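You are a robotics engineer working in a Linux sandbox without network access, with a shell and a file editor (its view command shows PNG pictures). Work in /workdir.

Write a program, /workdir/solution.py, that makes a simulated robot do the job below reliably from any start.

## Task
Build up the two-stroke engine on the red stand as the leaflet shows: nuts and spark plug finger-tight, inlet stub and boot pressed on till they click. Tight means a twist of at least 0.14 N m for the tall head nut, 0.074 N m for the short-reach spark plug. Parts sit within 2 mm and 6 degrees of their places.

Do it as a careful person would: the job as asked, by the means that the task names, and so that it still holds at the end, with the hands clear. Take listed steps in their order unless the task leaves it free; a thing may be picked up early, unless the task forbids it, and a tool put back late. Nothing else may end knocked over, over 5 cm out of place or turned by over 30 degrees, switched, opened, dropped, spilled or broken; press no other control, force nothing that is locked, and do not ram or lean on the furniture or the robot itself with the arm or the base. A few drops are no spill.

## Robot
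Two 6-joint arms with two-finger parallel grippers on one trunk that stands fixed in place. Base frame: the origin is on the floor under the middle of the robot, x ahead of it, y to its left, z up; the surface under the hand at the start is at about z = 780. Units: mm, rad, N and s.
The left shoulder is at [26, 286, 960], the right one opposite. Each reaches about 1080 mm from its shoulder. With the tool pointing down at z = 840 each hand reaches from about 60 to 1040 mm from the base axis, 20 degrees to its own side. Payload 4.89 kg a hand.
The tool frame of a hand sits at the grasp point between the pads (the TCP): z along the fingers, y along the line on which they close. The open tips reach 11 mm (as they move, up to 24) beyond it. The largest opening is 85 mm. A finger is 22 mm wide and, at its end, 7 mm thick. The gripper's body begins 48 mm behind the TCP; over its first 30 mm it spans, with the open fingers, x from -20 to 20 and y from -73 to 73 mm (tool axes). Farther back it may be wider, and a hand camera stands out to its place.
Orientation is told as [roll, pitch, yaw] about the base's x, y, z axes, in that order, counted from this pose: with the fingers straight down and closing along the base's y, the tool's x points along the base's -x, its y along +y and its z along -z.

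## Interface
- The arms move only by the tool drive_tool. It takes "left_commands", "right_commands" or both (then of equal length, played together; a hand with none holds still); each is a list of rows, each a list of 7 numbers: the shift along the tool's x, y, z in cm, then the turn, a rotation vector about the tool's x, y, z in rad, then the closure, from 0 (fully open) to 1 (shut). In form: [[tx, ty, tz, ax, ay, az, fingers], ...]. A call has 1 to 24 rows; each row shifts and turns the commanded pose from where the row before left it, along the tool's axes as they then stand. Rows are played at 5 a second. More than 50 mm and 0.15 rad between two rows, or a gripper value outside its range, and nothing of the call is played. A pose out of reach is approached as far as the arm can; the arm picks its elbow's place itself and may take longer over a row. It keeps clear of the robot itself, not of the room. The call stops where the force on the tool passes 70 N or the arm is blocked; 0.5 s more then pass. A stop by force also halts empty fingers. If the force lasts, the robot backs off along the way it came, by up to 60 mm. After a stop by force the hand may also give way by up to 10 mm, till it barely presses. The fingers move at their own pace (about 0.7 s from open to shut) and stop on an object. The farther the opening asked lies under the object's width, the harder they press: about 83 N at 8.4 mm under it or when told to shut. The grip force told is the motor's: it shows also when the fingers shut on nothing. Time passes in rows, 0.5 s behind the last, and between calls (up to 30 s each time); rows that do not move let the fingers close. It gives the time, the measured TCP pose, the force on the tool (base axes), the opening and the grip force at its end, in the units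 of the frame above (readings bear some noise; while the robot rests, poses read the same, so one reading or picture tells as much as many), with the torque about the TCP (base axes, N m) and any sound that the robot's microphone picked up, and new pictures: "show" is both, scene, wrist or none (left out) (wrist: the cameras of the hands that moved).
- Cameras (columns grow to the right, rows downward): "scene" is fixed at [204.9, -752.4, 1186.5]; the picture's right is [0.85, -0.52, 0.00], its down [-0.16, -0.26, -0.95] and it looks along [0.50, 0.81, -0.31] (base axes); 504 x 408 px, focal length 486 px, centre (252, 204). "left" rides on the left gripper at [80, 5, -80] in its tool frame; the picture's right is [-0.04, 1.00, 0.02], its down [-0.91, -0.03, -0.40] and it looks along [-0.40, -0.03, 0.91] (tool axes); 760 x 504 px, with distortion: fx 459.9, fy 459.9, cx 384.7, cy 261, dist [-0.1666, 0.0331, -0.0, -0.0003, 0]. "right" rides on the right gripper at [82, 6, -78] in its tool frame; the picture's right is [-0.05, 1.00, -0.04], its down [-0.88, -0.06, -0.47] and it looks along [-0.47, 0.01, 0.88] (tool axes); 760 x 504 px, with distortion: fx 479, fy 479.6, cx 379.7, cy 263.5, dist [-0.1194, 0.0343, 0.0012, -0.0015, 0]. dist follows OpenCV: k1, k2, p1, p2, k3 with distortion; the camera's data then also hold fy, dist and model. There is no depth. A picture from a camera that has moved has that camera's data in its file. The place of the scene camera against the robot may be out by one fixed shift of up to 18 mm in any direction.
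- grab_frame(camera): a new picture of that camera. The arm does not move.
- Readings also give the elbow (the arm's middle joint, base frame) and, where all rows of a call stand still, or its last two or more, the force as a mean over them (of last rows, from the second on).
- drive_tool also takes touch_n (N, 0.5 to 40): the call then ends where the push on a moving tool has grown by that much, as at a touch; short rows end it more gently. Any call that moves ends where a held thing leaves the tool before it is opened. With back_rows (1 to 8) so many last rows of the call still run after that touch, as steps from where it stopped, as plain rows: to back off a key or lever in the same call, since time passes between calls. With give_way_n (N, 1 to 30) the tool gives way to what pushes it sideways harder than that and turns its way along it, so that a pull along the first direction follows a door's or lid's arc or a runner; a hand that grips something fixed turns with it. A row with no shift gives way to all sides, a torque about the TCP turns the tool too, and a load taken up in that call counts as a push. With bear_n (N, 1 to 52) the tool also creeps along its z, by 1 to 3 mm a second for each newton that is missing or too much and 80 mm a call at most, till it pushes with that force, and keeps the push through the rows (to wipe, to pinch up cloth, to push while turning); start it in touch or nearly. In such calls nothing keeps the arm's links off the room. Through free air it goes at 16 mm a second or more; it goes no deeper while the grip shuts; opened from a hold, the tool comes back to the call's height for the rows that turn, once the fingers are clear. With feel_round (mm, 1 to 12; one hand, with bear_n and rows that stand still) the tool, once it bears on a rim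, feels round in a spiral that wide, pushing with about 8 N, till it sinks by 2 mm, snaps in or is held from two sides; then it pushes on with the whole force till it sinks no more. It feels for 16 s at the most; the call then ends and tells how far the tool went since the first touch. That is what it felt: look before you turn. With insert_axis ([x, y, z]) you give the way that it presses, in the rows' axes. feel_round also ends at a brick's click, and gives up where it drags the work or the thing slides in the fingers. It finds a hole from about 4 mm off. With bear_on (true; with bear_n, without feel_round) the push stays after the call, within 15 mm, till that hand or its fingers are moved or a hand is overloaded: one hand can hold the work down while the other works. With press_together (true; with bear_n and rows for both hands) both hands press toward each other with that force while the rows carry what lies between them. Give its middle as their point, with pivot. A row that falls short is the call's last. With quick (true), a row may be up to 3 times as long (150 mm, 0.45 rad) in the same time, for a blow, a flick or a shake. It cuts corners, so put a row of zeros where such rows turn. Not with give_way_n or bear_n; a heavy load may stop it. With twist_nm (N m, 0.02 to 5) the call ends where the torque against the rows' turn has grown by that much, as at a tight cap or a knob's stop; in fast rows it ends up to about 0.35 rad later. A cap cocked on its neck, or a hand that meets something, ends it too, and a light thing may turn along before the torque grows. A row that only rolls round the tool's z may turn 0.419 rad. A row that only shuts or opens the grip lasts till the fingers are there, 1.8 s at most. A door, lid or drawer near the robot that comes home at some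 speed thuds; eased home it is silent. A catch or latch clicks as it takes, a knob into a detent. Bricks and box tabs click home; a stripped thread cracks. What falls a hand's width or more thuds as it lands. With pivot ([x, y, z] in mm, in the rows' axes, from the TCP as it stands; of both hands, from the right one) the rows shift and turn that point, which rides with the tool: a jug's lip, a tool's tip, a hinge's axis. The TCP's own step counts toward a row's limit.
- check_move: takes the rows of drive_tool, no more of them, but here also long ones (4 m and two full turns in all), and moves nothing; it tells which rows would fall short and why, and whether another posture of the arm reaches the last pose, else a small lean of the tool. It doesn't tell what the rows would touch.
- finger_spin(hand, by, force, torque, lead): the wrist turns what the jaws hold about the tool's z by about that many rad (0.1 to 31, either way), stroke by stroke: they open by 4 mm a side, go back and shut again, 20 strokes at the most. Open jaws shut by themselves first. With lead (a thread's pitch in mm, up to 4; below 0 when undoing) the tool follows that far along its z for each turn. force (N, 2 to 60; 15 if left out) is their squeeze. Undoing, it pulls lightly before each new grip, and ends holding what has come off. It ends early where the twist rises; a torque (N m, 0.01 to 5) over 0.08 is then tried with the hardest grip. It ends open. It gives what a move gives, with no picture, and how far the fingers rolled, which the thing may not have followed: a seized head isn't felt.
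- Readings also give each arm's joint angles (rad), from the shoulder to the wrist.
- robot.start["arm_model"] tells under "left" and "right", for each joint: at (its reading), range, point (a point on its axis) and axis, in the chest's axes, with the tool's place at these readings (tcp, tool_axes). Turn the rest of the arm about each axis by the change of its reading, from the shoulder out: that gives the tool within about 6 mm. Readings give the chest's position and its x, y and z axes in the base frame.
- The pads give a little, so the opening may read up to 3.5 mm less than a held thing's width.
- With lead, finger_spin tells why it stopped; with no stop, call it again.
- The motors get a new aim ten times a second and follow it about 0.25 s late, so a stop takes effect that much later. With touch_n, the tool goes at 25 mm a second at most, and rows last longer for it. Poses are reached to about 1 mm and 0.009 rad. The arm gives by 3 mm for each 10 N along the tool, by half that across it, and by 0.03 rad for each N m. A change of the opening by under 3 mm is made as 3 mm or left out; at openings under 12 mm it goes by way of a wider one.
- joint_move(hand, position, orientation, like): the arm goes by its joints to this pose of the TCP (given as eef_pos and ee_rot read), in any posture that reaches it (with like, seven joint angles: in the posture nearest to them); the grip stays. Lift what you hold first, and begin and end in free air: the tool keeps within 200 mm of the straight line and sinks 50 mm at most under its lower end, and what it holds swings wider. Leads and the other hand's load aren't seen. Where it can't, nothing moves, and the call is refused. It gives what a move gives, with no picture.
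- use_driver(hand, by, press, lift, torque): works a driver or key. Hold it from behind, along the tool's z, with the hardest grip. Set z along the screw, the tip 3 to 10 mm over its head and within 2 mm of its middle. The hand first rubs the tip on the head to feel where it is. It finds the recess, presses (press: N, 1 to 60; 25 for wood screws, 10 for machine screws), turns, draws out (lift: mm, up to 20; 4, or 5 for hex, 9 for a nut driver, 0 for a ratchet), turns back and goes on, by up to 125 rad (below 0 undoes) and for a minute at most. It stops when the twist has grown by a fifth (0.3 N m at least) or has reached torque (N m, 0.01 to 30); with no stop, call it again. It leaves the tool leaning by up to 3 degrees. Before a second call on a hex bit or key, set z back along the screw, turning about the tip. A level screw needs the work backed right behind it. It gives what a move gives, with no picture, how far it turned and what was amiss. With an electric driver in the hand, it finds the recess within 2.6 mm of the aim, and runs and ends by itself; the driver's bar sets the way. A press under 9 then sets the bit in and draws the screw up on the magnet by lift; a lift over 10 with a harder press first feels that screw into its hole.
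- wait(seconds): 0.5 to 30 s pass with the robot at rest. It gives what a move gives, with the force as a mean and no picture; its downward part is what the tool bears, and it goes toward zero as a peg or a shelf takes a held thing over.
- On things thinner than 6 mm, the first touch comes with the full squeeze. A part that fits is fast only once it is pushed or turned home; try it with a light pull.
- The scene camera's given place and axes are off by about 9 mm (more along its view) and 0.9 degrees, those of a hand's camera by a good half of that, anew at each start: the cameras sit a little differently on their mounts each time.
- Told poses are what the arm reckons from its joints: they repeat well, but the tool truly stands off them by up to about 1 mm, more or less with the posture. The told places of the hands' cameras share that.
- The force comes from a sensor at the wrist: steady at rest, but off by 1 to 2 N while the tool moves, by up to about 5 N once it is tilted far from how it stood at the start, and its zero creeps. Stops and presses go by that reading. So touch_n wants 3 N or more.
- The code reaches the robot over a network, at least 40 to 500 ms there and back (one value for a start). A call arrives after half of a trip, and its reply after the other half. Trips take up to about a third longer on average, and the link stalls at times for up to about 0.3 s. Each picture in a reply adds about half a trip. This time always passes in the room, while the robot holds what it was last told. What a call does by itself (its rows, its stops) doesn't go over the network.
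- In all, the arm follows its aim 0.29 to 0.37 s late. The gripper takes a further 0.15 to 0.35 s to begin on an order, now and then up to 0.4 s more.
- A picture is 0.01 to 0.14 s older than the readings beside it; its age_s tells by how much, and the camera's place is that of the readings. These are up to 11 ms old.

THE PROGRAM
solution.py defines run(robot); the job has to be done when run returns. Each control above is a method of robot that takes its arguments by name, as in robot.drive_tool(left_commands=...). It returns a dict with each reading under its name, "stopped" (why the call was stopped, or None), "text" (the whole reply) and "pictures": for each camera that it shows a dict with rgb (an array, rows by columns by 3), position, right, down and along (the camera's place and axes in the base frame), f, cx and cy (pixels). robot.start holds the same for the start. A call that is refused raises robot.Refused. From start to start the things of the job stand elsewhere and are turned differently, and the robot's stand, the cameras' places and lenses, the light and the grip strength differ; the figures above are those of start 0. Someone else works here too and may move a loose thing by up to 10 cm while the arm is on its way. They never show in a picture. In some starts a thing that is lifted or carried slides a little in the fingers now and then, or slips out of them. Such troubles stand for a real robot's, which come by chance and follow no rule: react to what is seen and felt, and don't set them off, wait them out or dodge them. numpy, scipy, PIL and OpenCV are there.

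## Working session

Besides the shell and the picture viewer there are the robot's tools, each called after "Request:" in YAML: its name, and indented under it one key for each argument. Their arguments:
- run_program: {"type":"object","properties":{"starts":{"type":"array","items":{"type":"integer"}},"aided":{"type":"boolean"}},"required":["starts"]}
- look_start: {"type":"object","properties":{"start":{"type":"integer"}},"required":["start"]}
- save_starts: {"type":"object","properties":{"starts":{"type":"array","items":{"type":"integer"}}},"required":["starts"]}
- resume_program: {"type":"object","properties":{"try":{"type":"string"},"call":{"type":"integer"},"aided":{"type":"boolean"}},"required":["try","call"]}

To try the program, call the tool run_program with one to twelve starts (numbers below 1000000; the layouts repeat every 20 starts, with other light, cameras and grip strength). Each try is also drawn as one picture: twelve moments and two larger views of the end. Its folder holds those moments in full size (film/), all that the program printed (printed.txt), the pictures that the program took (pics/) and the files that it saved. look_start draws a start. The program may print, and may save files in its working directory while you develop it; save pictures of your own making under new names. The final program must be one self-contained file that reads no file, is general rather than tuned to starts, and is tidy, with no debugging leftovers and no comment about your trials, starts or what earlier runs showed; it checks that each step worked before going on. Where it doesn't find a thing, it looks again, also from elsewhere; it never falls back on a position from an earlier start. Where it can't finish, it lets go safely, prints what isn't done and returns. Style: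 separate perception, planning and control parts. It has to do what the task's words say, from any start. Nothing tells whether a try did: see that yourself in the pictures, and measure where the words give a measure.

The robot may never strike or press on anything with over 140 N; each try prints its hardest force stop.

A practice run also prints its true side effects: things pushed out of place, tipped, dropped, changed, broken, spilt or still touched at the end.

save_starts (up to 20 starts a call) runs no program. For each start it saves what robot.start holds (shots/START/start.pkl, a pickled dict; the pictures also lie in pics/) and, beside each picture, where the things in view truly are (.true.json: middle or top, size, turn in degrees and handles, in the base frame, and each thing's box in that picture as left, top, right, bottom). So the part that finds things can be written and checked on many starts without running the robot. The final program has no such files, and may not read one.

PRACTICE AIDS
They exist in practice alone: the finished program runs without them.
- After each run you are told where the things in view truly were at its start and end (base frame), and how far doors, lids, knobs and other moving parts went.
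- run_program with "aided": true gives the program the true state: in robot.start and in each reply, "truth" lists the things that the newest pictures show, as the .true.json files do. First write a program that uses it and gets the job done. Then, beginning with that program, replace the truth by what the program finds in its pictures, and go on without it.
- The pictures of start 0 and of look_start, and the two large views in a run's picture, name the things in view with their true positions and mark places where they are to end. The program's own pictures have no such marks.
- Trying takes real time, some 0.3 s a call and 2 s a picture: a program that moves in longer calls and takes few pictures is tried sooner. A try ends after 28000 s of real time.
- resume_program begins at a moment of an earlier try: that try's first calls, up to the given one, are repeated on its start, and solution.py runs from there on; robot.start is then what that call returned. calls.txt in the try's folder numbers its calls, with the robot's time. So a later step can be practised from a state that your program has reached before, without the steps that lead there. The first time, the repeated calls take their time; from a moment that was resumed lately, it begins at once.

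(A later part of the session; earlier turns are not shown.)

```bash
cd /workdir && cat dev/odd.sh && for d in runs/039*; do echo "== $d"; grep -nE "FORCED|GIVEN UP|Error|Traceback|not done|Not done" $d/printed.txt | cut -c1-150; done
```

```text
#!/bin/bash
# the non-routine lines of runs
for d in /workdir/runs/$1; do echo "== $(basename $d)"; awk '/^STEP/{s=$2} /^  [a-zA-Z]/&&!/^  (engine|cal|search|exhaust|File)/||/thud|crack|DETOUR|^Stopped|Error|left the tool|fe[0-9]/{sub(/^ +/,""); print s": "substr($0,1,'${2:-80}')}' $d/printed.txt | uniq -c | head -${3:-30} | sed 's/^ *1 //'; done
== runs/039_start240
21:  FORCED DROP reed block [ 702. -237.  930.] engine [295.  29. 159.]
46:  FORCED DROP inlet stub [ 637. -126.  928.] engine [169. -23. 157.]
99:  FORCED DROP dowel [ 673.    9. 1003.] engine [ 32.  35. 236.]
125:  FORCED DROP base gasket [637.  35. 994.] engine [ -0.   1. 227.]
152:  GIVEN UP the base gasket is not found
210:  GIVEN UP the head gasket is not found
219:  FORCED DROP head [ 614.  156. 1013.] engine [-132.   -5.  247.]
256:  FORCED DROP washer [ 576.  -95. 1001.] engine [126. -82. 235.]
294:  FORCED DROP washer [ 555. -112. 1001.] engine [ 141. -107.  234.]
310:  GIVEN UP the washer is not found
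372:  FORCED DROP spark plug [ 609.  -63. 1039.] engine [ 99. -44. 275.]
404:  FORCED DROP boot [ 693. -222.  869.] engine [279.  20.  94.]
== runs/039_start243
52:  FORCED DROP dowel [ 756. -299.  999.] engine [331.  89. 241.]
202:  FORCED DROP washer [708. -12. 992.] engine [ 28.  28. 234.]
265:  GIVEN UP the washer is not found
304:  FORCED DROP nut [ 684. -176.  991.] engine [203.   7. 233.]
337:  FORCED DROP nut [ 550. -425.  836.] engine [ 472. -127.   69.]
365:  GIVEN UP the nut is not found
== runs/039_start244
55:  FORCED DROP dowel [ 761. -306. 1030.] engine [256.  74. 239.]
164:  FORCED DROP washer [ 684.    2. 1021.] engine [-28. -27. 230.]
202:  FORCED DROP washer [ 747.   -2. 1022.] engine [-31.  33. 231.]
231:  GIVEN UP the washer is not found
241:  FORCED DROP nut [ 664. -121. 1027.] engine [ 91. -34. 236.]
264:  FORCED DROP nut [ 674. -164. 1020.] engine [131. -20. 230.]
292:  FORCED DROP nut [ 570. -381.  859.] engine [348. -99.  75.]
342:  FORCED DROP spark plug [ 700. -282. 1062.] engine [241.  16. 270.]
== runs/039_start245
189:  FORCED DROP washer [ 704.  -35. 1005.] engine [-27.  28. 233.]
331:  FORCED DROP nut [ 695. -242. 1015.] engine [191.  65. 245.]
356:  FORCED DROP nut [ 578. -230. 1004.] engine [205. -60. 233.]
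381:  FORCED DROP nut [ 650. -149. 1009.] engine [104.  -2. 238.]
413:  FORCED DROP nut [ 554. -465.  852.] engine [455. -31.  70.]
434:  FORCED DROP spark plug [ 644. -290. 1042.] engine [252.  23. 273.]
465:  FORCED DROP boot [ 554. -397. 1055.] engine [384. -47. 287.]
== runs/039_start247
24:  FORCED DROP reed block [652. -63. 934.] engine [148. -12. 153.]
63:  FORCED DROP inlet stub [668.   8. 927.] engine [ 75.   1. 146.]
160:  FORCED DROP head gasket [ 620.  264. 1005.] engine [-183.  -64.  225.]
248:  FORCED DROP washer [ 541. -112. 1012.] engine [ 205. -122.  233.]
327:  FORCED DROP washer [ 648. -181.  855.] engine [269.  -9.  73.]
409:  FORCED DROP nut [ 613.  -82. 1014.] engine [170. -51. 234.]
459:  FORCED DROP spark plug [ 558. -187. 1050.] engine [ 281. -101.  272.]
== runs/039_start248
23:  FORCED DROP reed block [ 620. -143.  945.] engine [142. -12. 162.]
47:  FORCED DROP inlet stub [619. -69. 924.] engine [ 74.   1. 142.]
58:  GIVEN UP the inlet stub is not found
136:  FORCED DROP barrel [ 659.  246. 1076.] engine [-208.   94.  284.]
148:Stopped: the barrel is not found. Not done: inlet stub, barrel, head gasket, head, washer, washer, washer, washer, nut, nut, nut, nut, spark plug,
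== runs/039_start250
24:  FORCED DROP reed block [ 616. -343.  884.] engine [372.  56. 101.]
47:  FORCED DROP inlet stub [ 562. -182.  948.] engine [241. -37. 162.]
93:  FORCED DROP dowel [ 686.   -8. 1030.] engine [ 49.  27. 239.]
161:  FORCED DROP head gasket [ 619.  299. 1009.] engine [-210. -118.  220.]
292:  FORCED DROP nut [ 590. -214. 1020.] engine [263.  -5. 230.]
== runs/039_start251
20:  FORCED DROP reed block [ 740. -476.  883.] engine [458. -57. 104.]
61:  FORCED DROP inlet stub [ 734. -286.  969.] engine [273.  11. 194.]
113:  FORCED DROP dowel [ 655. -191. 1014.] engine [150. -27. 241.]
196:  FORCED DROP head gasket [ 496.  217. 1000.] engine [-306.  -22.  226.]
206:  GIVEN UP the head gasket is not found
254:  FORCED DROP washer [ 575. -211. 1007.] engine [ 138. -113.  233.]
321:  FORCED DROP nut [ 616. -400. 1006.] engine [ 337. -147.  232.]
373:  FORCED DROP nut [ 659. -372.  862.] engine [326. -94.  83.]
468:  FORCED DROP boot [ 606. -103. 1062.] engine [ 46. -40. 290.]
== runs/039_start254
49:  FORCED DROP dowel [ 384. -190. 1019.] engine [220. -36. 242.]
93:  GIVEN UP the dowel is not found
103:  FORCED DROP base gasket [ 374.  108. 1003.] engine [-85. -99. 225.]
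257:  FORCED DROP head [ 428.   53. 1023.] engine [-37. -33. 246.]
269:Stopped: the head is not found. Not done: dowel, head, washer, washer, washer, washer, nut, nut, nut, nut, spark plug, boot.
== runs/039_start255
103:  FORCED DROP base gasket [ 587.  162. 1006.] engine [-91. -59. 223.]
161:  FORCED DROP head [ 620.   76. 1024.] engine [ -0. -33. 242.]
172:Stopped: the head is not found. Not done: head, washer, washer, washer, washer, nut, nut, nut, nut, spark plug, boot.
== runs/039_start257
21:  FORCED DROP reed block [ 782. -168.  924.] engine [ 73.  -1. 148.]
32:  GIVEN UP the reed block is not found
42:  FORCED DROP inlet stub [ 655. -361.  937.] engine [ 222. -172.  161.]
70:  GIVEN UP the inlet stub is not found
98:  FORCED DROP dowel [ 800. -122. 1013.] engine [ 35.  29. 236.]
112:  GIVEN UP the dowel is not found
170:  FORCED DROP head [ 789.   54. 1028.] engine [-134.   64.  251.]
208:  FORCED DROP washer [ 705. -202. 1010.] engine [ 84. -84. 232.]
268:  FORCED DROP nut [ 706.  -81. 1008.] engine [-28. -50. 231.]
315:  GIVEN UP the nut is not found
344:  FORCED DROP boot [ 725. -294. 1065.] engine [176. -92. 287.]
== runs/039_start258
23:  FORCED DROP reed block [ 680. -218.  967.] engine [307.   7. 194.]
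66:  FORCED DROP dowel [ 608.  119. 1012.] engine [-33. -35. 238.]
237:  FORCED DROP nut [ 654.   31. 1004.] engine [ 58.   2. 230.]
333:  FORCED DROP boot [ 659.  -32. 1059.] engine [121.  -1. 285.]
```

```bash
cd /workdir && cat src/j_job.py src/h_looks.py
```

```text
# =====================================================================================
# The job
# =====================================================================================

def fetch(fitter, step, failed):
    """Takes up one part of the step's kind, if need be by way of a free spot. Returns how it can go on its seat."""
    bench = fitter.bench
    for _ in range(16):
        fitter.locate(step.kind)
        for arm in fitter.by_preference():
            planner = Planner(bench, step, arm.linkage, failed)
            transfer = planner.choose()
            if transfer.thing:
                break
        try:
            if transfer.thing:
                fitter.use(arm.side)
                fitter.take(transfer.thing, transfer.grasp)
                if transfer.to_seat:
                    return planner.placing(fitter.load.grasp) or transfer.placing
                fitter.put_down(fitter.load.grasp.tool_at(transfer.placing.part), transfer.placing.part)
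            else:
                fitter.make_room(step.kind)
        except Moved as news:
            print(f"  {news}")
        except Setback as setback:
            print(f"  {setback}")
            fitter.free_hand()
            if transfer.thing:
                failed.append((transfer.grasp.grip, transfer.grasp.tool_at(transfer.thing.pose)))
            if step.kind in SMALL_PARTS and not fitter.astray:
                fitter.survey_tray()
    raise Unfinished(f"the {step.kind.name} could not be taken")


def carry_out(fitter, step):
    """Does one step of the leaflet, and sees that the part sits as it should."""
    bench = fitter.bench
    fitter.use("right" if step.kind in SMALL_PARTS else "left")
    for arm in fitter.arms.values():
        arm.clicked = False
    offset, failed = None, []       # the part's pose relative to its seat, once it is seen there
    for _ in range(6):
        redone = placed = offset is not None
        fastened = False
        try:
            if not placed:
                fitter.put_on(step, fetch(fitter, step, failed))
                placed = True
            if step.pitch:
                fitter.screw_home(step, offset.p[2] if redone else step.rests)
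            elif step.snug:
                fitter.push_home(step, offset.p[2] if redone else step.rests)
            elif step.clicks or redone:
                fitter.press_on(step, offset.p[2] if redone else step.meets)
            fastened = True
        except Setback as setback:
            print(f"  {setback}")
            fitter.free_hand()
        offset = fitter.inspect(step, placed)
        if offset is None:
            fitter.astray = Thing(step.kind, bench.seat(step)) if placed else fitter.astray
            continue
        fitter.astray = None
        needs_fastening = step.clicks or step.pitch or (step.snug and not redone)
        if offset.p[2] < (step.slack if redone else 1.7) and (fastened or not needs_fastening):
            bench.fitted[step] = bench.engine.inverse() @ bench.seat(step) @ offset
            return
    raise Unfinished(f"the {step.kind.name} does not get onto its seat")


def run(robot):
    fitter = Fitter(robot)
    try:
        fitter.survey()
        for step in STEPS:
            carry_out(fitter, step)
            print(f"{step.kind.name}: on")
    except Exception as reason:     # whatever it is, the hand has to let go safely
        left = [step.kind.name for step in STEPS if not fitter.bench or step not in fitter.bench.fitted]
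        print(f"Stopped: {reason}. Not done: {', '.join(left)}.")
        fitter.free_hand()
    with suppress(Setback):
        fitter.park()
# =====================================================================================
# Control: getting about and looking
# =====================================================================================

ROUND_ENGINE = [(-1.3, 0.2), (0, 0.65), (0, -0.4), (1.3, 0.2), (0.6, 0.5), (0, 0.15), (-0.6, 0.5), (-0.9, 0.8), (0.9, 0.8)]
FROM_ABOVE = [(1.4, -0.1), (0, 0.2), (0, -0.9), (-1.4, -0.1), (-0.7, 0.1), (0.7, 0.1), (0, -0.3), (0, 0.5)]
CLOSE_PAIR = [(-0.7, 0.15), (0.7, 0.15), (0.6, 0.5), (-0.6, 0.5), (0, 0.6)]
ALL_ROUND = [(0, -0.45), (1.4, 0), (-1.4, 0), (0, 0.15), (0, -0.95), (2.6, 0), (-2.6, 0), (0.7, 0.5), (-0.7, 0.5)]
ROUND_BARREL = [(0, -0.55), (0, -0.95), (1.6, 0.0), (0, 0.2), (-1.6, 0.0), (-0.8, 0.1), (0.8, 0.1), (2.4, 0.0)]
SMALL_PARTS = (REED, STUB, DOWEL, WASHER, NUT, PLUG, BOOT)
LARGE_PARTS = (BASE_GASKET, BARREL, HEAD_GASKET, HEAD)
TABLE_Z = 780.0                 # roughly; only for aiming the first pictures
RACK_SIDE = (-30, 260, 0)       # likewise: the large parts lie to the left of the engine, the small ones to its right


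class Unfinished(Exception):
    """The job cannot go on."""


class Scout:
    """Moves one hand at a time over the bench, and keeps what is known of the bench up to date."""

    def __init__(self, robot):
        self.arms = {side: Arm(robot, side) for side in ("left", "right")}
        self.arm, self.bench = self.arms["left"], None

    def use(self, side):
        """Goes on with this hand, with the other one out of its way."""
        if self.arm.side != side:
            self.park()
            self.arm = self.arms[side]

    def by_preference(self):
        """Both arms, the one in use first."""
        return sorted(self.arms.values(), key=lambda arm: arm is not self.arm)

    def park(self):
        self.go(self.arm.linkage.parked)

    def go(self, goal, carried=np.zeros((0, 3))):
        """Moves the hand over all that is in the way. `carried` are points on its load, in the tool's frame."""
        arm = self.arm
        for _ in range(3):
            way = route(arm.linkage, self.relief(), arm.pose, goal, arm.asked_width, carried)
            stopped = arm.swing(way, 32 if len(carried) else 45)
            if stopped and (len(carried) and arm.emptied or "left the tool" not in stopped):
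                raise Setback(stopped)
            if norm(goal.p - arm.pose.p) < 8:
                return
        raise Setback("the hand does not get to its place")

    def relief(self):
        """The heights of all that is known to stand about; before anything is known, a safe level."""
        return self.bench.relief(self.bench.engine.p, 2.0) if self.bench else Relief(TABLE_Z + 240, [], np.zeros(3), 2.0, cells=2)

    def look(self, target, distance, angles, count, covers=()):
        """Pictures of the target from the first so many of these angles that the hand can get to."""
        arm, relief, views = self.arm, self.relief(), []
        arm.asked_width = OPEN
        for pose in viewpoints(arm.linkage, relief, arm.camera, target, distance, angles, covers):
            with suppress(Setback):
                self.go(pose)
                views.append(arm.picture())
            if len(views) == count:
                break
        return views

    def look_over(self, centre, reach=220):
        """Pictures from four sides of the bench round a centre."""
        return self.look(at_height(centre, self.bench.engine.p[2]), reach * self.arm.focal / 305, FROM_ABOVE, 4)

    def survey(self):
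        """Calibrates both hands' cameras and finds the engine, the boards and the parts."""
        self.survey_tray(self.survey_right())
        self.survey_left()

    def survey_right(self):
        """Finds the engine and the tray. Returns the pictures of the tray."""
        self.use("right")
        rough, far_view = self.seek_engine()
        engine_views = self.look(rough(UP * 90), 310, ROUND_ENGINE, 5)
        calibrate([far_view] + engine_views)
        self.bench = bench = Bench(find_engine(rough, engine_views).pose)
        tray, tray_views = self.seek_tray()
        tray_views += self.look_over(tray.pose.p)
        calibrate([far_view] + engine_views + tray_views)
        engine = find_engine(bench.engine, engine_views)
        if engine.sureness < 0.9:
            raise Unfinished("the engine is not seen clearly")
        bench.engine, bench.boards[TRAY] = engine.pose, tray
        return tray_views

    def survey_tray(self, views=None):
        """Finds the tray and the small parts that are still wanted, afresh."""
        bench, centre = self.bench, self.bench.boards[TRAY].pose.p
        views = views or self.look_over(centre)
        bench.boards[TRAY] = bench.find_tray(centre, 72, views)
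        bench.loose = [thing for thing in bench.loose if thing.kind not in SMALL_PARTS]
        wanted = Counter(step.kind for step in STEPS if step.kind in SMALL_PARTS and step not in bench.fitted)
        self.note([thing for thing in bench.search(wanted, centre, 210, views) if thing.sureness > 0.87])

    def survey_left(self):
        self.use("left")
        bench = self.bench
        centre = bench.engine.p + RACK_SIDE
        views = self.look(centre, 0.95 * self.arm.focal, [(0, -0.3), (0, 0), (0, 0.3)], 1) + self.look_over(centre)
        calibrate(views + self.look(bench.engine(UP * 90), 310, ROUND_ENGINE, 4))
        self.note([thing for thing in bench.search(Counter(LARGE_PARTS), centre, (260, 190), views) if thing.sureness > 1])

    def note(self, things):
        """Adds newly found things to what is known of the bench."""
        self.bench.loose += things
        if RACK not in self.bench.boards and all(map(self.bench.of_kind, GASKETS)):
            self.bench.place_rack()
        for thing in things:
            if thing.kind is BARREL:
                self.seek_exhaust(thing)

    def seek_exhaust(self, barrel):
        """Looks at the barrel from more and more sides, till it is plain which way round it stands."""
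        views = []
        for angles in ROUND_BARREL:
            views += self.look(barrel.middle, 270, [angles], 1)
            barrel.pose, lead = exhaust_side(barrel, views)
            if lead > 40:
                return
        if lead < 0:
            self.bench.doubt(barrel)    # it is upside down, or no barrel at all

    def seek_engine(self):
        for x, y in ((600, 0), (450, 0), (750, 0), (600, -200), (600, 200)):
            for view in self.look(np.array([x, y, TABLE_Z]), 540, [(-0.5, 0.1), (0, 0.35)], 1):
                engine = spot_engine(view, TABLE_Z)
                if engine.sureness > 0.95:
                    return engine.pose, view
        raise Unfinished("the engine is not found")

    def seek_tray(self):
        for shift in ((-40, -260, 0), (-160, -260, 0), (80, -260, 0), (-40, -420, 0)):
            centre = self.bench.engine.p + shift
            views = self.look(centre, 0.95 * self.arm.focal, [(0, -0.3), (0, 0), (0, 0.3)], 1)
            tray = views and self.bench.find_tray(centre, 150, views)
            if tray and tray.sureness > 1:
                return tray, views
        raise Unfinished("the tray is not found")

    def haunts(self, kind):
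        """Where to look for a thing of this kind, as centres and reaches: its board first, then farther afield."""
        tray, engine = self.bench.boards[TRAY].pose.p, self.bench.engine.p
        home = tray if kind in SMALL_PARTS else engine + RACK_SIDE
        corners = np.array([(-1, -1, 0), (1, -1, 0), (1, 1, 0), (-1, 1, 0)])
        return ([(home, 220), (engine, 220)] + [(home + 65 * corner, 150) for corner in corners]
                + [(middle + 150 * corner, 220) for middle in (home, engine) for corner in corners])

    def seek(self, kind, haunts):
        """Looks for one more thing of a kind in each of these places in turn. Returns whether it is found."""
        bench, best = self.bench, Thing(kind, self.bench.engine)
        for tried, (centre, reach) in enumerate(haunts):
            views = self.look_over(centre, reach)
            for thing in views and bench.search({kind: 2}, centre, reach, views, doubted=bench.doubted):
                if thing.sureness > 0.72:
                    best = best_of([best, self.examine(thing)])
                    if best.sureness > 1:
                        break
                    bench.doubted.append(thing)
            if best.sureness > 1 - 0.012 * tried:
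                self.note([best])
                return True
        return False

    def examine(self, thing):
        """What a close look from several sides shows at the thing's place."""
        bench, views = self.bench, []
        for distance in np.array([1, 1.55, 2.4]) * (160 + 2 * thing.kind.radius):
            if len(views) < 3:
                views += self.look(thing.middle + UP * 4, distance, ALL_ROUND, 3 - len(views), bench.bodies([]))
        bench.loose = [other for other in bench.loose if other is not thing]
        seen = views and bench.search({thing.kind: 1}, thing.middle, 24, views, [thing.pose])
        return best_of([replace(thing, score=0.0), *seen])

    def confirm(self, thing):
        """Sets right what is known of a loose thing. Returns whether it is still there."""
        seen = self.examine(thing)
        if seen.sureness > 0.85:
            thing.pose = seen.pose
            self.note([thing])
        return thing in self.bench.loose

    def inspect(self, step, expected):
        """Looks at the step's seat. Returns the part's pose relative to the seat, or None if it isn't there."""
        bench = self.bench
        target = bench.seat(step)(UP * step.kind.height)
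        views = self.look(target, 200, CLOSE_PAIR, 2)
        if not views:
            raise Unfinished(f"the seat of the {step.kind.name} cannot be seen")
        bench.follow_engine(views, target, [(step.kind.shape, bench.seat(step))])
        seen = bench.on_seat(step, views)
        return bench.seat(step).inverse() @ seen.pose if seen.sureness > (0.65 if expected else 1.02) else None
```

```bash
cd /workdir && cat src/i_hands.py
```

```text
# =====================================================================================
# Control: handling the parts
# =====================================================================================

RUBBER = (STUB, BOOT)
STROKE = 5.2                    # turn of the wrist in one stroke
SPIN_GRIPS = {NUT: (13.0, 9.0), PLUG: (12.4, 41.0)}   # width, and height of the fingertips over the part's foot


class Moved(Setback):
    """The thing no longer lies as it did."""


@dataclass
class Load:
    """A thing in the fingers."""
    thing: Thing                # as it lay before
    grasp: Grasp
    origin: Pose                # of the tool, as it was gripped
    width: float                # opening and grip force at that time
    squeeze: float

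    @property
    def points(self):
        return self.grasp.held(self.thing.kind.shape.skin)

    @property
    def slid(self):
        """How far it has moved along the pads."""
        return norm((self.grasp.held(self.thing.kind.middle) - self.origin.inverse()(self.thing.middle))[::2])


class Fitter(Scout):
    def __init__(self, robot):
        super().__init__(robot)
        self.load = None
        self.astray = None      # a thing that has got away, as it was last known
        self.checked = []       # things that seemed to leave no room for the fingers, and have been looked at closely

    def holds_load(self):
        arm, load = self.arm, self.load
        return bool(load) and not arm.emptied and arm.width > load.width - 3.5 and arm.squeeze > np.clip(0.15 * load.squeeze, 0.3, 3)

    def locate(self, kind):
        """Looks for what has got away, and sees to it that a thing of this kind is known."""
        astray, self.astray = self.astray, None
        if astray:
            self.seek(astray.kind, [(astray.middle, 200)])
        if not self.bench.of_kind(kind) and not self.seek(kind, self.haunts(kind)):
            raise Unfinished(f"the {kind.name} is not found")

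    def make_sure_of(self, thing):
        if not self.confirm(thing):
            self.astray = thing
            raise Moved(f"the {thing.kind.name} is gone from its place")

    def sight(self, thing, grasp):
        """Takes a last look at the thing from just above it. Returns where to grip it, and how deep that lies."""
        arm, bench, kind = self.arm, self.bench, thing.kind
        planned, covers = grasp.tool_at(thing.pose), bench.bodies([])
        depth = bench.relief(thing.middle, 1.0).rise(arm_points(arm.linkage, planned, grasp.width), 6)
        hover, arm.asked_width = planned.shifted(UP * (depth + 14)), grasp.opening
        self.go(hover)
        view, before = arm.picture(), copy(thing)
        seen = look_again(thing, view, covers) if shown(thing, [view], covers) > 0.5 else replace(thing, score=0.0)
        if seen.sureness > 0.92:
            thing.pose = seen.pose
        else:
            self.make_sure_of(thing)
        tool = following(planned, before, thing)
        if norm(tool.p - planned.p) > 4 or norm(turn_vector(tool.R.T @ planned.R)) > 0.3:
            raise Moved(f"the {kind.name} has moved")
        if norm(arm.pose.p - hover.p) > 8:
            arm.asked_width = grasp.opening
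            self.go(hover)
        return tool, depth

    def take(self, thing, grasp):
        arm, kind = self.arm, thing.kind
        tool, depth = self.sight(thing, grasp)
        arm.settle(tool.shifted(UP * (depth + 3)))
        for _ in range(3):
            if arm.pose.p[2] > tool.p[2] + 0.5:
                arm.move(tool, 4.0, touch_n=4)
        if arm.pose.p[2] > tool.p[2] + 2:
            raise Setback(f"the fingers don't get down to the {kind.name}")
        if grasp.grip.scraping:
            arm.press(18)
            arm.grip(grasp.width - 1.3)
        elif kind in SQUEEZE:
            arm.grip(grasp.width - SQUEEZE[kind])
        else:
            arm.grip_lightly(grasp.width)
        if kind in (BARREL, HEAD) and arm.squeeze < 35:
            arm.grip(grasp.width - 12)  # only with weak fingers; strong ones would wedge in the bore
        if kind in RUBBER:
            arm.drive(arm.still(8))     # it gives at first, and springs back
        self.lift(thing, grasp, depth + 15)

    def lift(self, thing, grasp, by):
        """Lifts the thing on which the fingers have closed."""
        arm, kind = self.arm, thing.kind
        self.bench.loose.remove(thing)
        if arm.squeeze < 0.5 or abs(arm.width - grasp.width) > (7 if kind in RUBBER else 3.2):
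            self.astray = thing
            raise Setback(f"the fingers missed the {kind.name}")
        held = rolled_like(kind, arm.pose.inverse() @ thing.pose, grasp.held)
        held.p[1] = grasp.held.p[1]
        self.load, arm.emptied = Load(thing, replace(grasp, held=held), arm.pose, arm.width, arm.squeeze), False
        arm.rise(by, 8.0)
        self.look_in_hand()

    def make_room(self, kind):
        """Does the next thing that may help when the fingers cannot get at any thing of this kind."""
        bench, things = self.bench, self.bench.of_kind(kind)
        unchecked = [other for other in bench.loose if other not in self.checked
                     and any(norm(other.middle - thing.middle) < kind.height + other.kind.height for thing in things)]
        if bench.nested(kind):
            self.fish_out(bench.nested(kind))
            self.survey_tray()
        elif unchecked:
            self.checked += list(filter(self.confirm, unchecked))
        elif bench.hemmed_in(kind) and not bench.tray_slid:
            self.slide_tray()
            self.survey_tray()
        else:
            print(f"  the fingers cannot get at the {kind.name}")
            for thing in things:
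                bench.doubt(thing)

    def fish_out(self, thing):
        """Takes a thing out of the tray's nest, which has room for one finger only, and sets it down in the open."""
        self.use("right")
        arm, bench, helper = self.arm, self.bench, self.arms["left"]
        self.make_sure_of(thing)
        nest = bench.boards[TRAY].pose @ NEST
        way = nest.R[:, 1] * np.sign((thing.middle - nest.p) @ nest.R[:, 1])
        behind = np.min((thing.skin - nest.p) @ way) - 2
        opening = (NEST_ROOM[1] + NEST_WALL) * nest.scale + 2.5 - behind
        place = nest.p + way * (behind + opening / 2) + UP * tip_reach(opening)
        tool = min((Pose(place, tool_axes(heading(way) + yaw)) for yaw in (ACROSS, -ACROSS)), key=arm.linkage.strain)
        high = tool.shifted(UP * 150)
        poses = arm.linkage.between(arm.linkage.parked, high, 40) + arm.linkage.between(high, tool, 40)
        brace = bracing(bench, helper.linkage, place, way, np.vstack([arm_points(arm.linkage, p, opening) for p in poses]))
        if not brace:
            raise Setback("there is no room to hold the tray down")
        with self.holding_down(helper, brace):
            arm.asked_width = opening
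            self.go(high)
            arm.move(tool.shifted(UP * 60))
            slid = bench.follow_nest(arm.picture())
            thing.pose = slid @ thing.pose
            self.drag_up(thing, slid @ tool, slid.R @ way, NEST_DEPTH * nest.scale)
        spot = bench.free_spots(thing, 1)[0][0]
        rest = resting(thing.kind, thing.pose.R, nest.scale).shifted(spot)
        self.put_down(self.load.origin.shifted(rest.p - thing.pose.p), rest)

    def slide_tray(self):
        """Slides the tray a finger's breadth or two away from the engine."""
        self.use("right")
        bench, middle = self.bench, self.bench.boards[TRAY].pose.p
        way, bench.tray_slid = unit((middle - bench.engine.p) * FLAT), True
        tool = bracing(bench, self.arm.linkage, middle - 130 * way, way, [bench.engine.p])
        if not tool:
            raise Setback("there is no room to slide the tray")
        self.touch_down(tool)
        self.arm.press(9, [2 * way] * 15)
        self.arm.rise(25, 5.0)

    def touch_down(self, pose):
        """Sets the shut fingertips down in this pose."""
        self.arm.asked_width = 0.0
        self.go(pose.shifted(UP * 25))
        self.arm.settle(pose.shifted(UP * 15))
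        self.arm.move(pose.shifted(-UP * 8), 4.0, touch_n=5)

    @contextmanager
    def holding_down(self, helper, pose):
        """Has the other hand bear down in this pose for the while."""
        arm = self.arm
        try:
            self.use(helper.side)
            self.touch_down(pose)
            helper.press(45, bear_on=True)
            self.arm = arm
            yield
        finally:
            self.arm.rise(110)
            self.use(helper.side)
            helper.rise(20, 2.0)
            self.use(arm.side)

    def drag_up(self, thing, tool, way, depth):
        """With one finger behind the thing and one beyond the wall: drags it up the wall, and closes on it.

        The hand leans a little toward the wall, so that the thing lies along the pad. Near the top it leans back,
        so that the outer finger is over the wall before the thing can tip."""
        arm, width = self.arm, np.ptp(thing.skin @ way)
        tip = -(UP * tip_reach(arm.width) + way * arm.width / 2) @ tool.R

        def leaning(angle, shift):
            R = turn(np.cross(UP, way) * angle) @ tool.R
            return Pose(arm.pose(tip) + shift - R @ tip, R)

        arm.settle(tool.shifted(UP * (depth + 12)))
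        arm.move(tool.shifted(-UP * 3), 3.0, touch_n=6)
        if arm.pose.p[2] > tool.p[2] + 3:
            raise Setback(f"the finger does not get behind the {thing.kind.name}")
        floor = arm.pose(tip)[2]
        arm.move(leaning(0.07, UP * 2.2))
        arm.move(arm.pose.shifted(way * 16), 1.0, touch_n=5)
        arm.move(arm.pose.shifted(way * 3), 2.0)
        arm.rise(floor + depth - 4 - arm.pose(tip)[2], 1.6)
        arm.move(leaning(-0.3, UP * (floor + depth - 3.5 - arm.pose(tip)[2])))
        arm.grip(width - SQUEEZE[thing.kind])
        arm.move(leaning(0.0, way * 6 + UP * 14), 5.0)
        thing.pose = thing.pose.shifted(way * ((arm.pose.p - thing.middle) @ way) + UP * (arm.pose(tip)[2] - floor - 6))
        grip = Grip(max(arm.width, width) / thing.pose.scale, 0, 0, 0, 0, 0)
        self.lift(thing, Grasp(grip, arm.pose.inverse() @ thing.pose, 0), 20)

    def look_in_hand(self):
        """Sees how the load sits in the fingers now. Returns the picture."""
        arm, load = self.arm, self.load
        if not self.holds_load():
            raise Setback(f"the {load.thing.kind.name} slipped out")
        view = arm.picture()
        seen = in_fingers(load.thing.kind, load.grasp.held, arm.pose, load.origin.R.T, view, self.bench.covers())
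        if seen.sureness > 0.7 and load.thing.kind is not BOOT:
            load.grasp.held = seen.pose
        return view

    def let_go(self, rise):
        self.arm.ease()
        self.arm.grip(self.load.grasp.width + 7)
        self.load = None
        self.arm.rise(rise)

    def put_down(self, tool, rest):
        """Sets the load down gently with the hand in one pose, so that it comes to rest in the other."""
        arm, load = self.arm, self.load
        self.go(tool.shifted(UP * 32), load.points)
        arm.settle(tool.shifted(UP * 24))
        if not arm.move(tool.shifted(-UP * 6), 4.0, touch_n=4):
            raise Setback(f"there is nothing to set the {load.thing.kind.name} on")
        self.bench.loose.append(Thing(load.thing.kind, rest))
        self.let_go(30)

    def put_on(self, step, placing):
        """Carries the load over its seat, lines it up by sight, lowers it and lets go."""
        arm, bench, load = self.arm, self.bench, self.load
        turned = Pose(UP * step.rests, bench.engine.R.T @ placing.part.R)
        meets = (step.meets - step.rests) * bench.engine.scale
        for attempt in range(3):
            self.go(load.grasp.tool_at(bench.seat(step) @ turned).shifted(UP * (meets + 14)), load.points)
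            view = self.look_in_hand()
            if (step.pitch or step.snug) and load.slid > 2.5:   # one picture does not place it well enough for so close a fit
                raise Setback(f"the {step.kind.name} has slid in the fingers")
            covers = [(step.kind.shape, arm.pose @ load.grasp.held)]
            bench.follow_engine([view], bench.seat(step)(UP * step.meets), covers, 1.0 if attempt else 0.3)
            home = load.grasp.tool_at(bench.seat(step) @ turned)
            arm.settle(home.shifted(UP * (meets + 2.5)))
            height = self.lower(step, home, meets, placing.fall)
            if step.kind is WASHER and self.holds_load():
                self.look_in_hand()
                height = (arm.pose @ load.grasp.held).p[2] - bench.seat(step).p[2]
            if not self.holds_load():
                raise Setback(f"the {step.kind.name} slipped out")
            if height < max(min(meets - 1.8, placing.fall + 5), 1.6):
                return self.let_go(meets - height + 25)
            arm.rise(meets + 8 - height, 8.0)
        raise Setback(f"the {step.kind.name} does not go on")

    def lower(self, step, home, meets, fall):
        """Lowers the load toward the tool's home pose, feeling past what is in the way. Returns the height left."""
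        arm = self.arm

        def height():
            return arm.pose.p[2] - home.p[2]

        for _ in range(12):
            entering = height() > meets - 4
            end = max(fall - 1, meets - 6) if entering else fall - 1
            stopped = arm.rise(end - height(), 2.0 if entering else 5.0, touch_n=4.5)
            before = height()
            if before < max(fall + 1, min(fall + 3, meets - 2.5)) or "blocked" in (stopped or "") or not self.holds_load():
                break
            if stopped:
                arm.press(8)
                if height() > before - 1:
                    arm.press(8, feel_round=3.5)
                if height() > before - 1 and before < meets - 5:
                    arm.press(25)
                if height() > before - 1:
                    break
        if step.kind is BASE_GASKET:
            arm.rise(1.5)
            arm.jiggle(1.3)     # its corners tend to catch on the dowels
        elif step.pushed and fall < 1 and height() < 5 and self.holds_load():
            arm.press(step.pushed)
        return height()

    def press_on(self, step, height):
        """Presses the part home with the fingertips, from this height over its seat."""
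        arm, seat = self.arm, self.bench.seat(step)
        grasp = Planner(self.bench, step, arm.linkage).pressing()
        if not grasp:
            raise Setback(f"there is no room to press on the {step.kind.name}")
        tool = grasp.tool_at(seat)
        above = max(height, step.meets - step.kind.height) * seat.scale + 6
        arm.asked_width = grasp.width
        self.go(tool.shifted(UP * (above + 4)))
        arm.settle(tool.shifted(UP * above))
        arm.move(tool.shifted(-UP * 3), 5.0, touch_n=5)
        for force in (20, 38, 52) if step.clicks else (step.pushed or 8,):
            if not (step.clicks and arm.clicked) and arm.pose.p[2] > tool.p[2] - 6:
                arm.press(force)
        if step.clicks and not arm.clicked and arm.pose.p[2] > tool.p[2] - 6:
            arm.move(tool.shifted(-UP * 19), 2.0)
        if step.kind is WASHER:     # the fingers may have slid down round it
            arm.ease()
            arm.grip(arm.width + 5)
        self.go(tool.shifted(UP * (above + 10)))
        if step.clicks and not arm.clicked:
            raise Setback(f"the {step.kind.name} did not click")

    def push_home(self, step, height):
        """Takes the part by its top, at this height over its seat, and pushes it down in two goes."""
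        for arm in self.by_preference():
            grasp = Planner(self.bench, step, arm.linkage).pressing((8, 4))
            if grasp:
                break
        else:
            raise Setback(f"there is no room to take hold of the {step.kind.name}")
        if arm is not self.arm:
            self.use(arm.side)
            self.inspect(step, True)    # each hand sees the engine a little differently
        tool, arm.asked_width = grasp.tool_at(self.bench.seat(step)), grasp.opening
        self.go(tool.shifted(UP * (height + 24)))
        arm.settle(tool.shifted(UP * (height + 16)))
        for force in (14, 30):
            if arm.move(tool.shifted(UP * max(height, 2.0)), 4.0, touch_n=6):
                raise Setback(f"the fingers don't get round the {step.kind.name}")
            arm.grip(grasp.width - SQUEEZE[step.kind])
            arm.press(force)
            height = arm.pose.p[2] - tool.p[2]
            arm.ease()
            arm.grip(grasp.opening)
        arm.rise(step.meets + 15)

    def screw_home(self, step, height):
        """Runs the part down its thread from this height over its seat, and tightens it."""
        arm, seat = self.arm, self.bench.seat(step)
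        width, tips, height = np.multiply([*SPIN_GRIPS[step.kind], height], seat.scale)
        place = seat.p + UP * (tips + tip_reach(width))
        wound_back = Pose(place, arm.linkage.neutral(place, -UP)[0] @ turn_z(-STROKE / 2))
        arm.asked_width = width + 8
        self.go(wound_back.shifted(UP * (height + step.kind.height - tips + 12)))
        arm.settle(wound_back.shifted(UP * (height + step.kind.height - tips + 5)))
        if arm.move(wound_back.shifted(UP * height), 4.0, touch_n=6):
            raise Setback(f"the fingers don't get round the {step.kind.name}")
        for _ in range(14):
            arm.settle(wound_back.shifted(UP * height))
            arm.grip(width - 5)
            if arm.squeeze < 3:
                raise Setback(f"the {step.kind.name} is not on its thread")
            snug = arm.roll(STROKE, step.pitch, twist_nm=0.12)
            arm.grip(width + 7)
            turned = arm.linkage.roll(arm.pose) + STROKE / 2
            height = max(0.0, height - step.pitch * turned / (2 * np.pi))
            arm.roll(STROKE / 2 - turned if snug else -turned)
            if snug and arm.tighten(step.pitch, step.torque):
                return arm.rise(step.kind.height - tips + 15)
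            if snug:
                arm.roll(-STROKE / 2 - arm.linkage.roll(arm.pose))
        raise Setback(f"the {step.kind.name} does not get tight")

    def free_hand(self):
        """After a setback: lifts the hand clear, and puts back what it still holds."""
        arm = self.arm
        if self.holds_load():
            with suppress(Setback):
                arm.rise(15, 8.0)
                return self.put_down(self.load.origin, self.load.thing.pose)
        if self.load:
            self.astray, self.load = Thing(self.load.thing.kind, arm.pose @ self.load.grasp.held), None
        arm.grip(arm.width + 8)
        arm.rise(25, 10.0)
```

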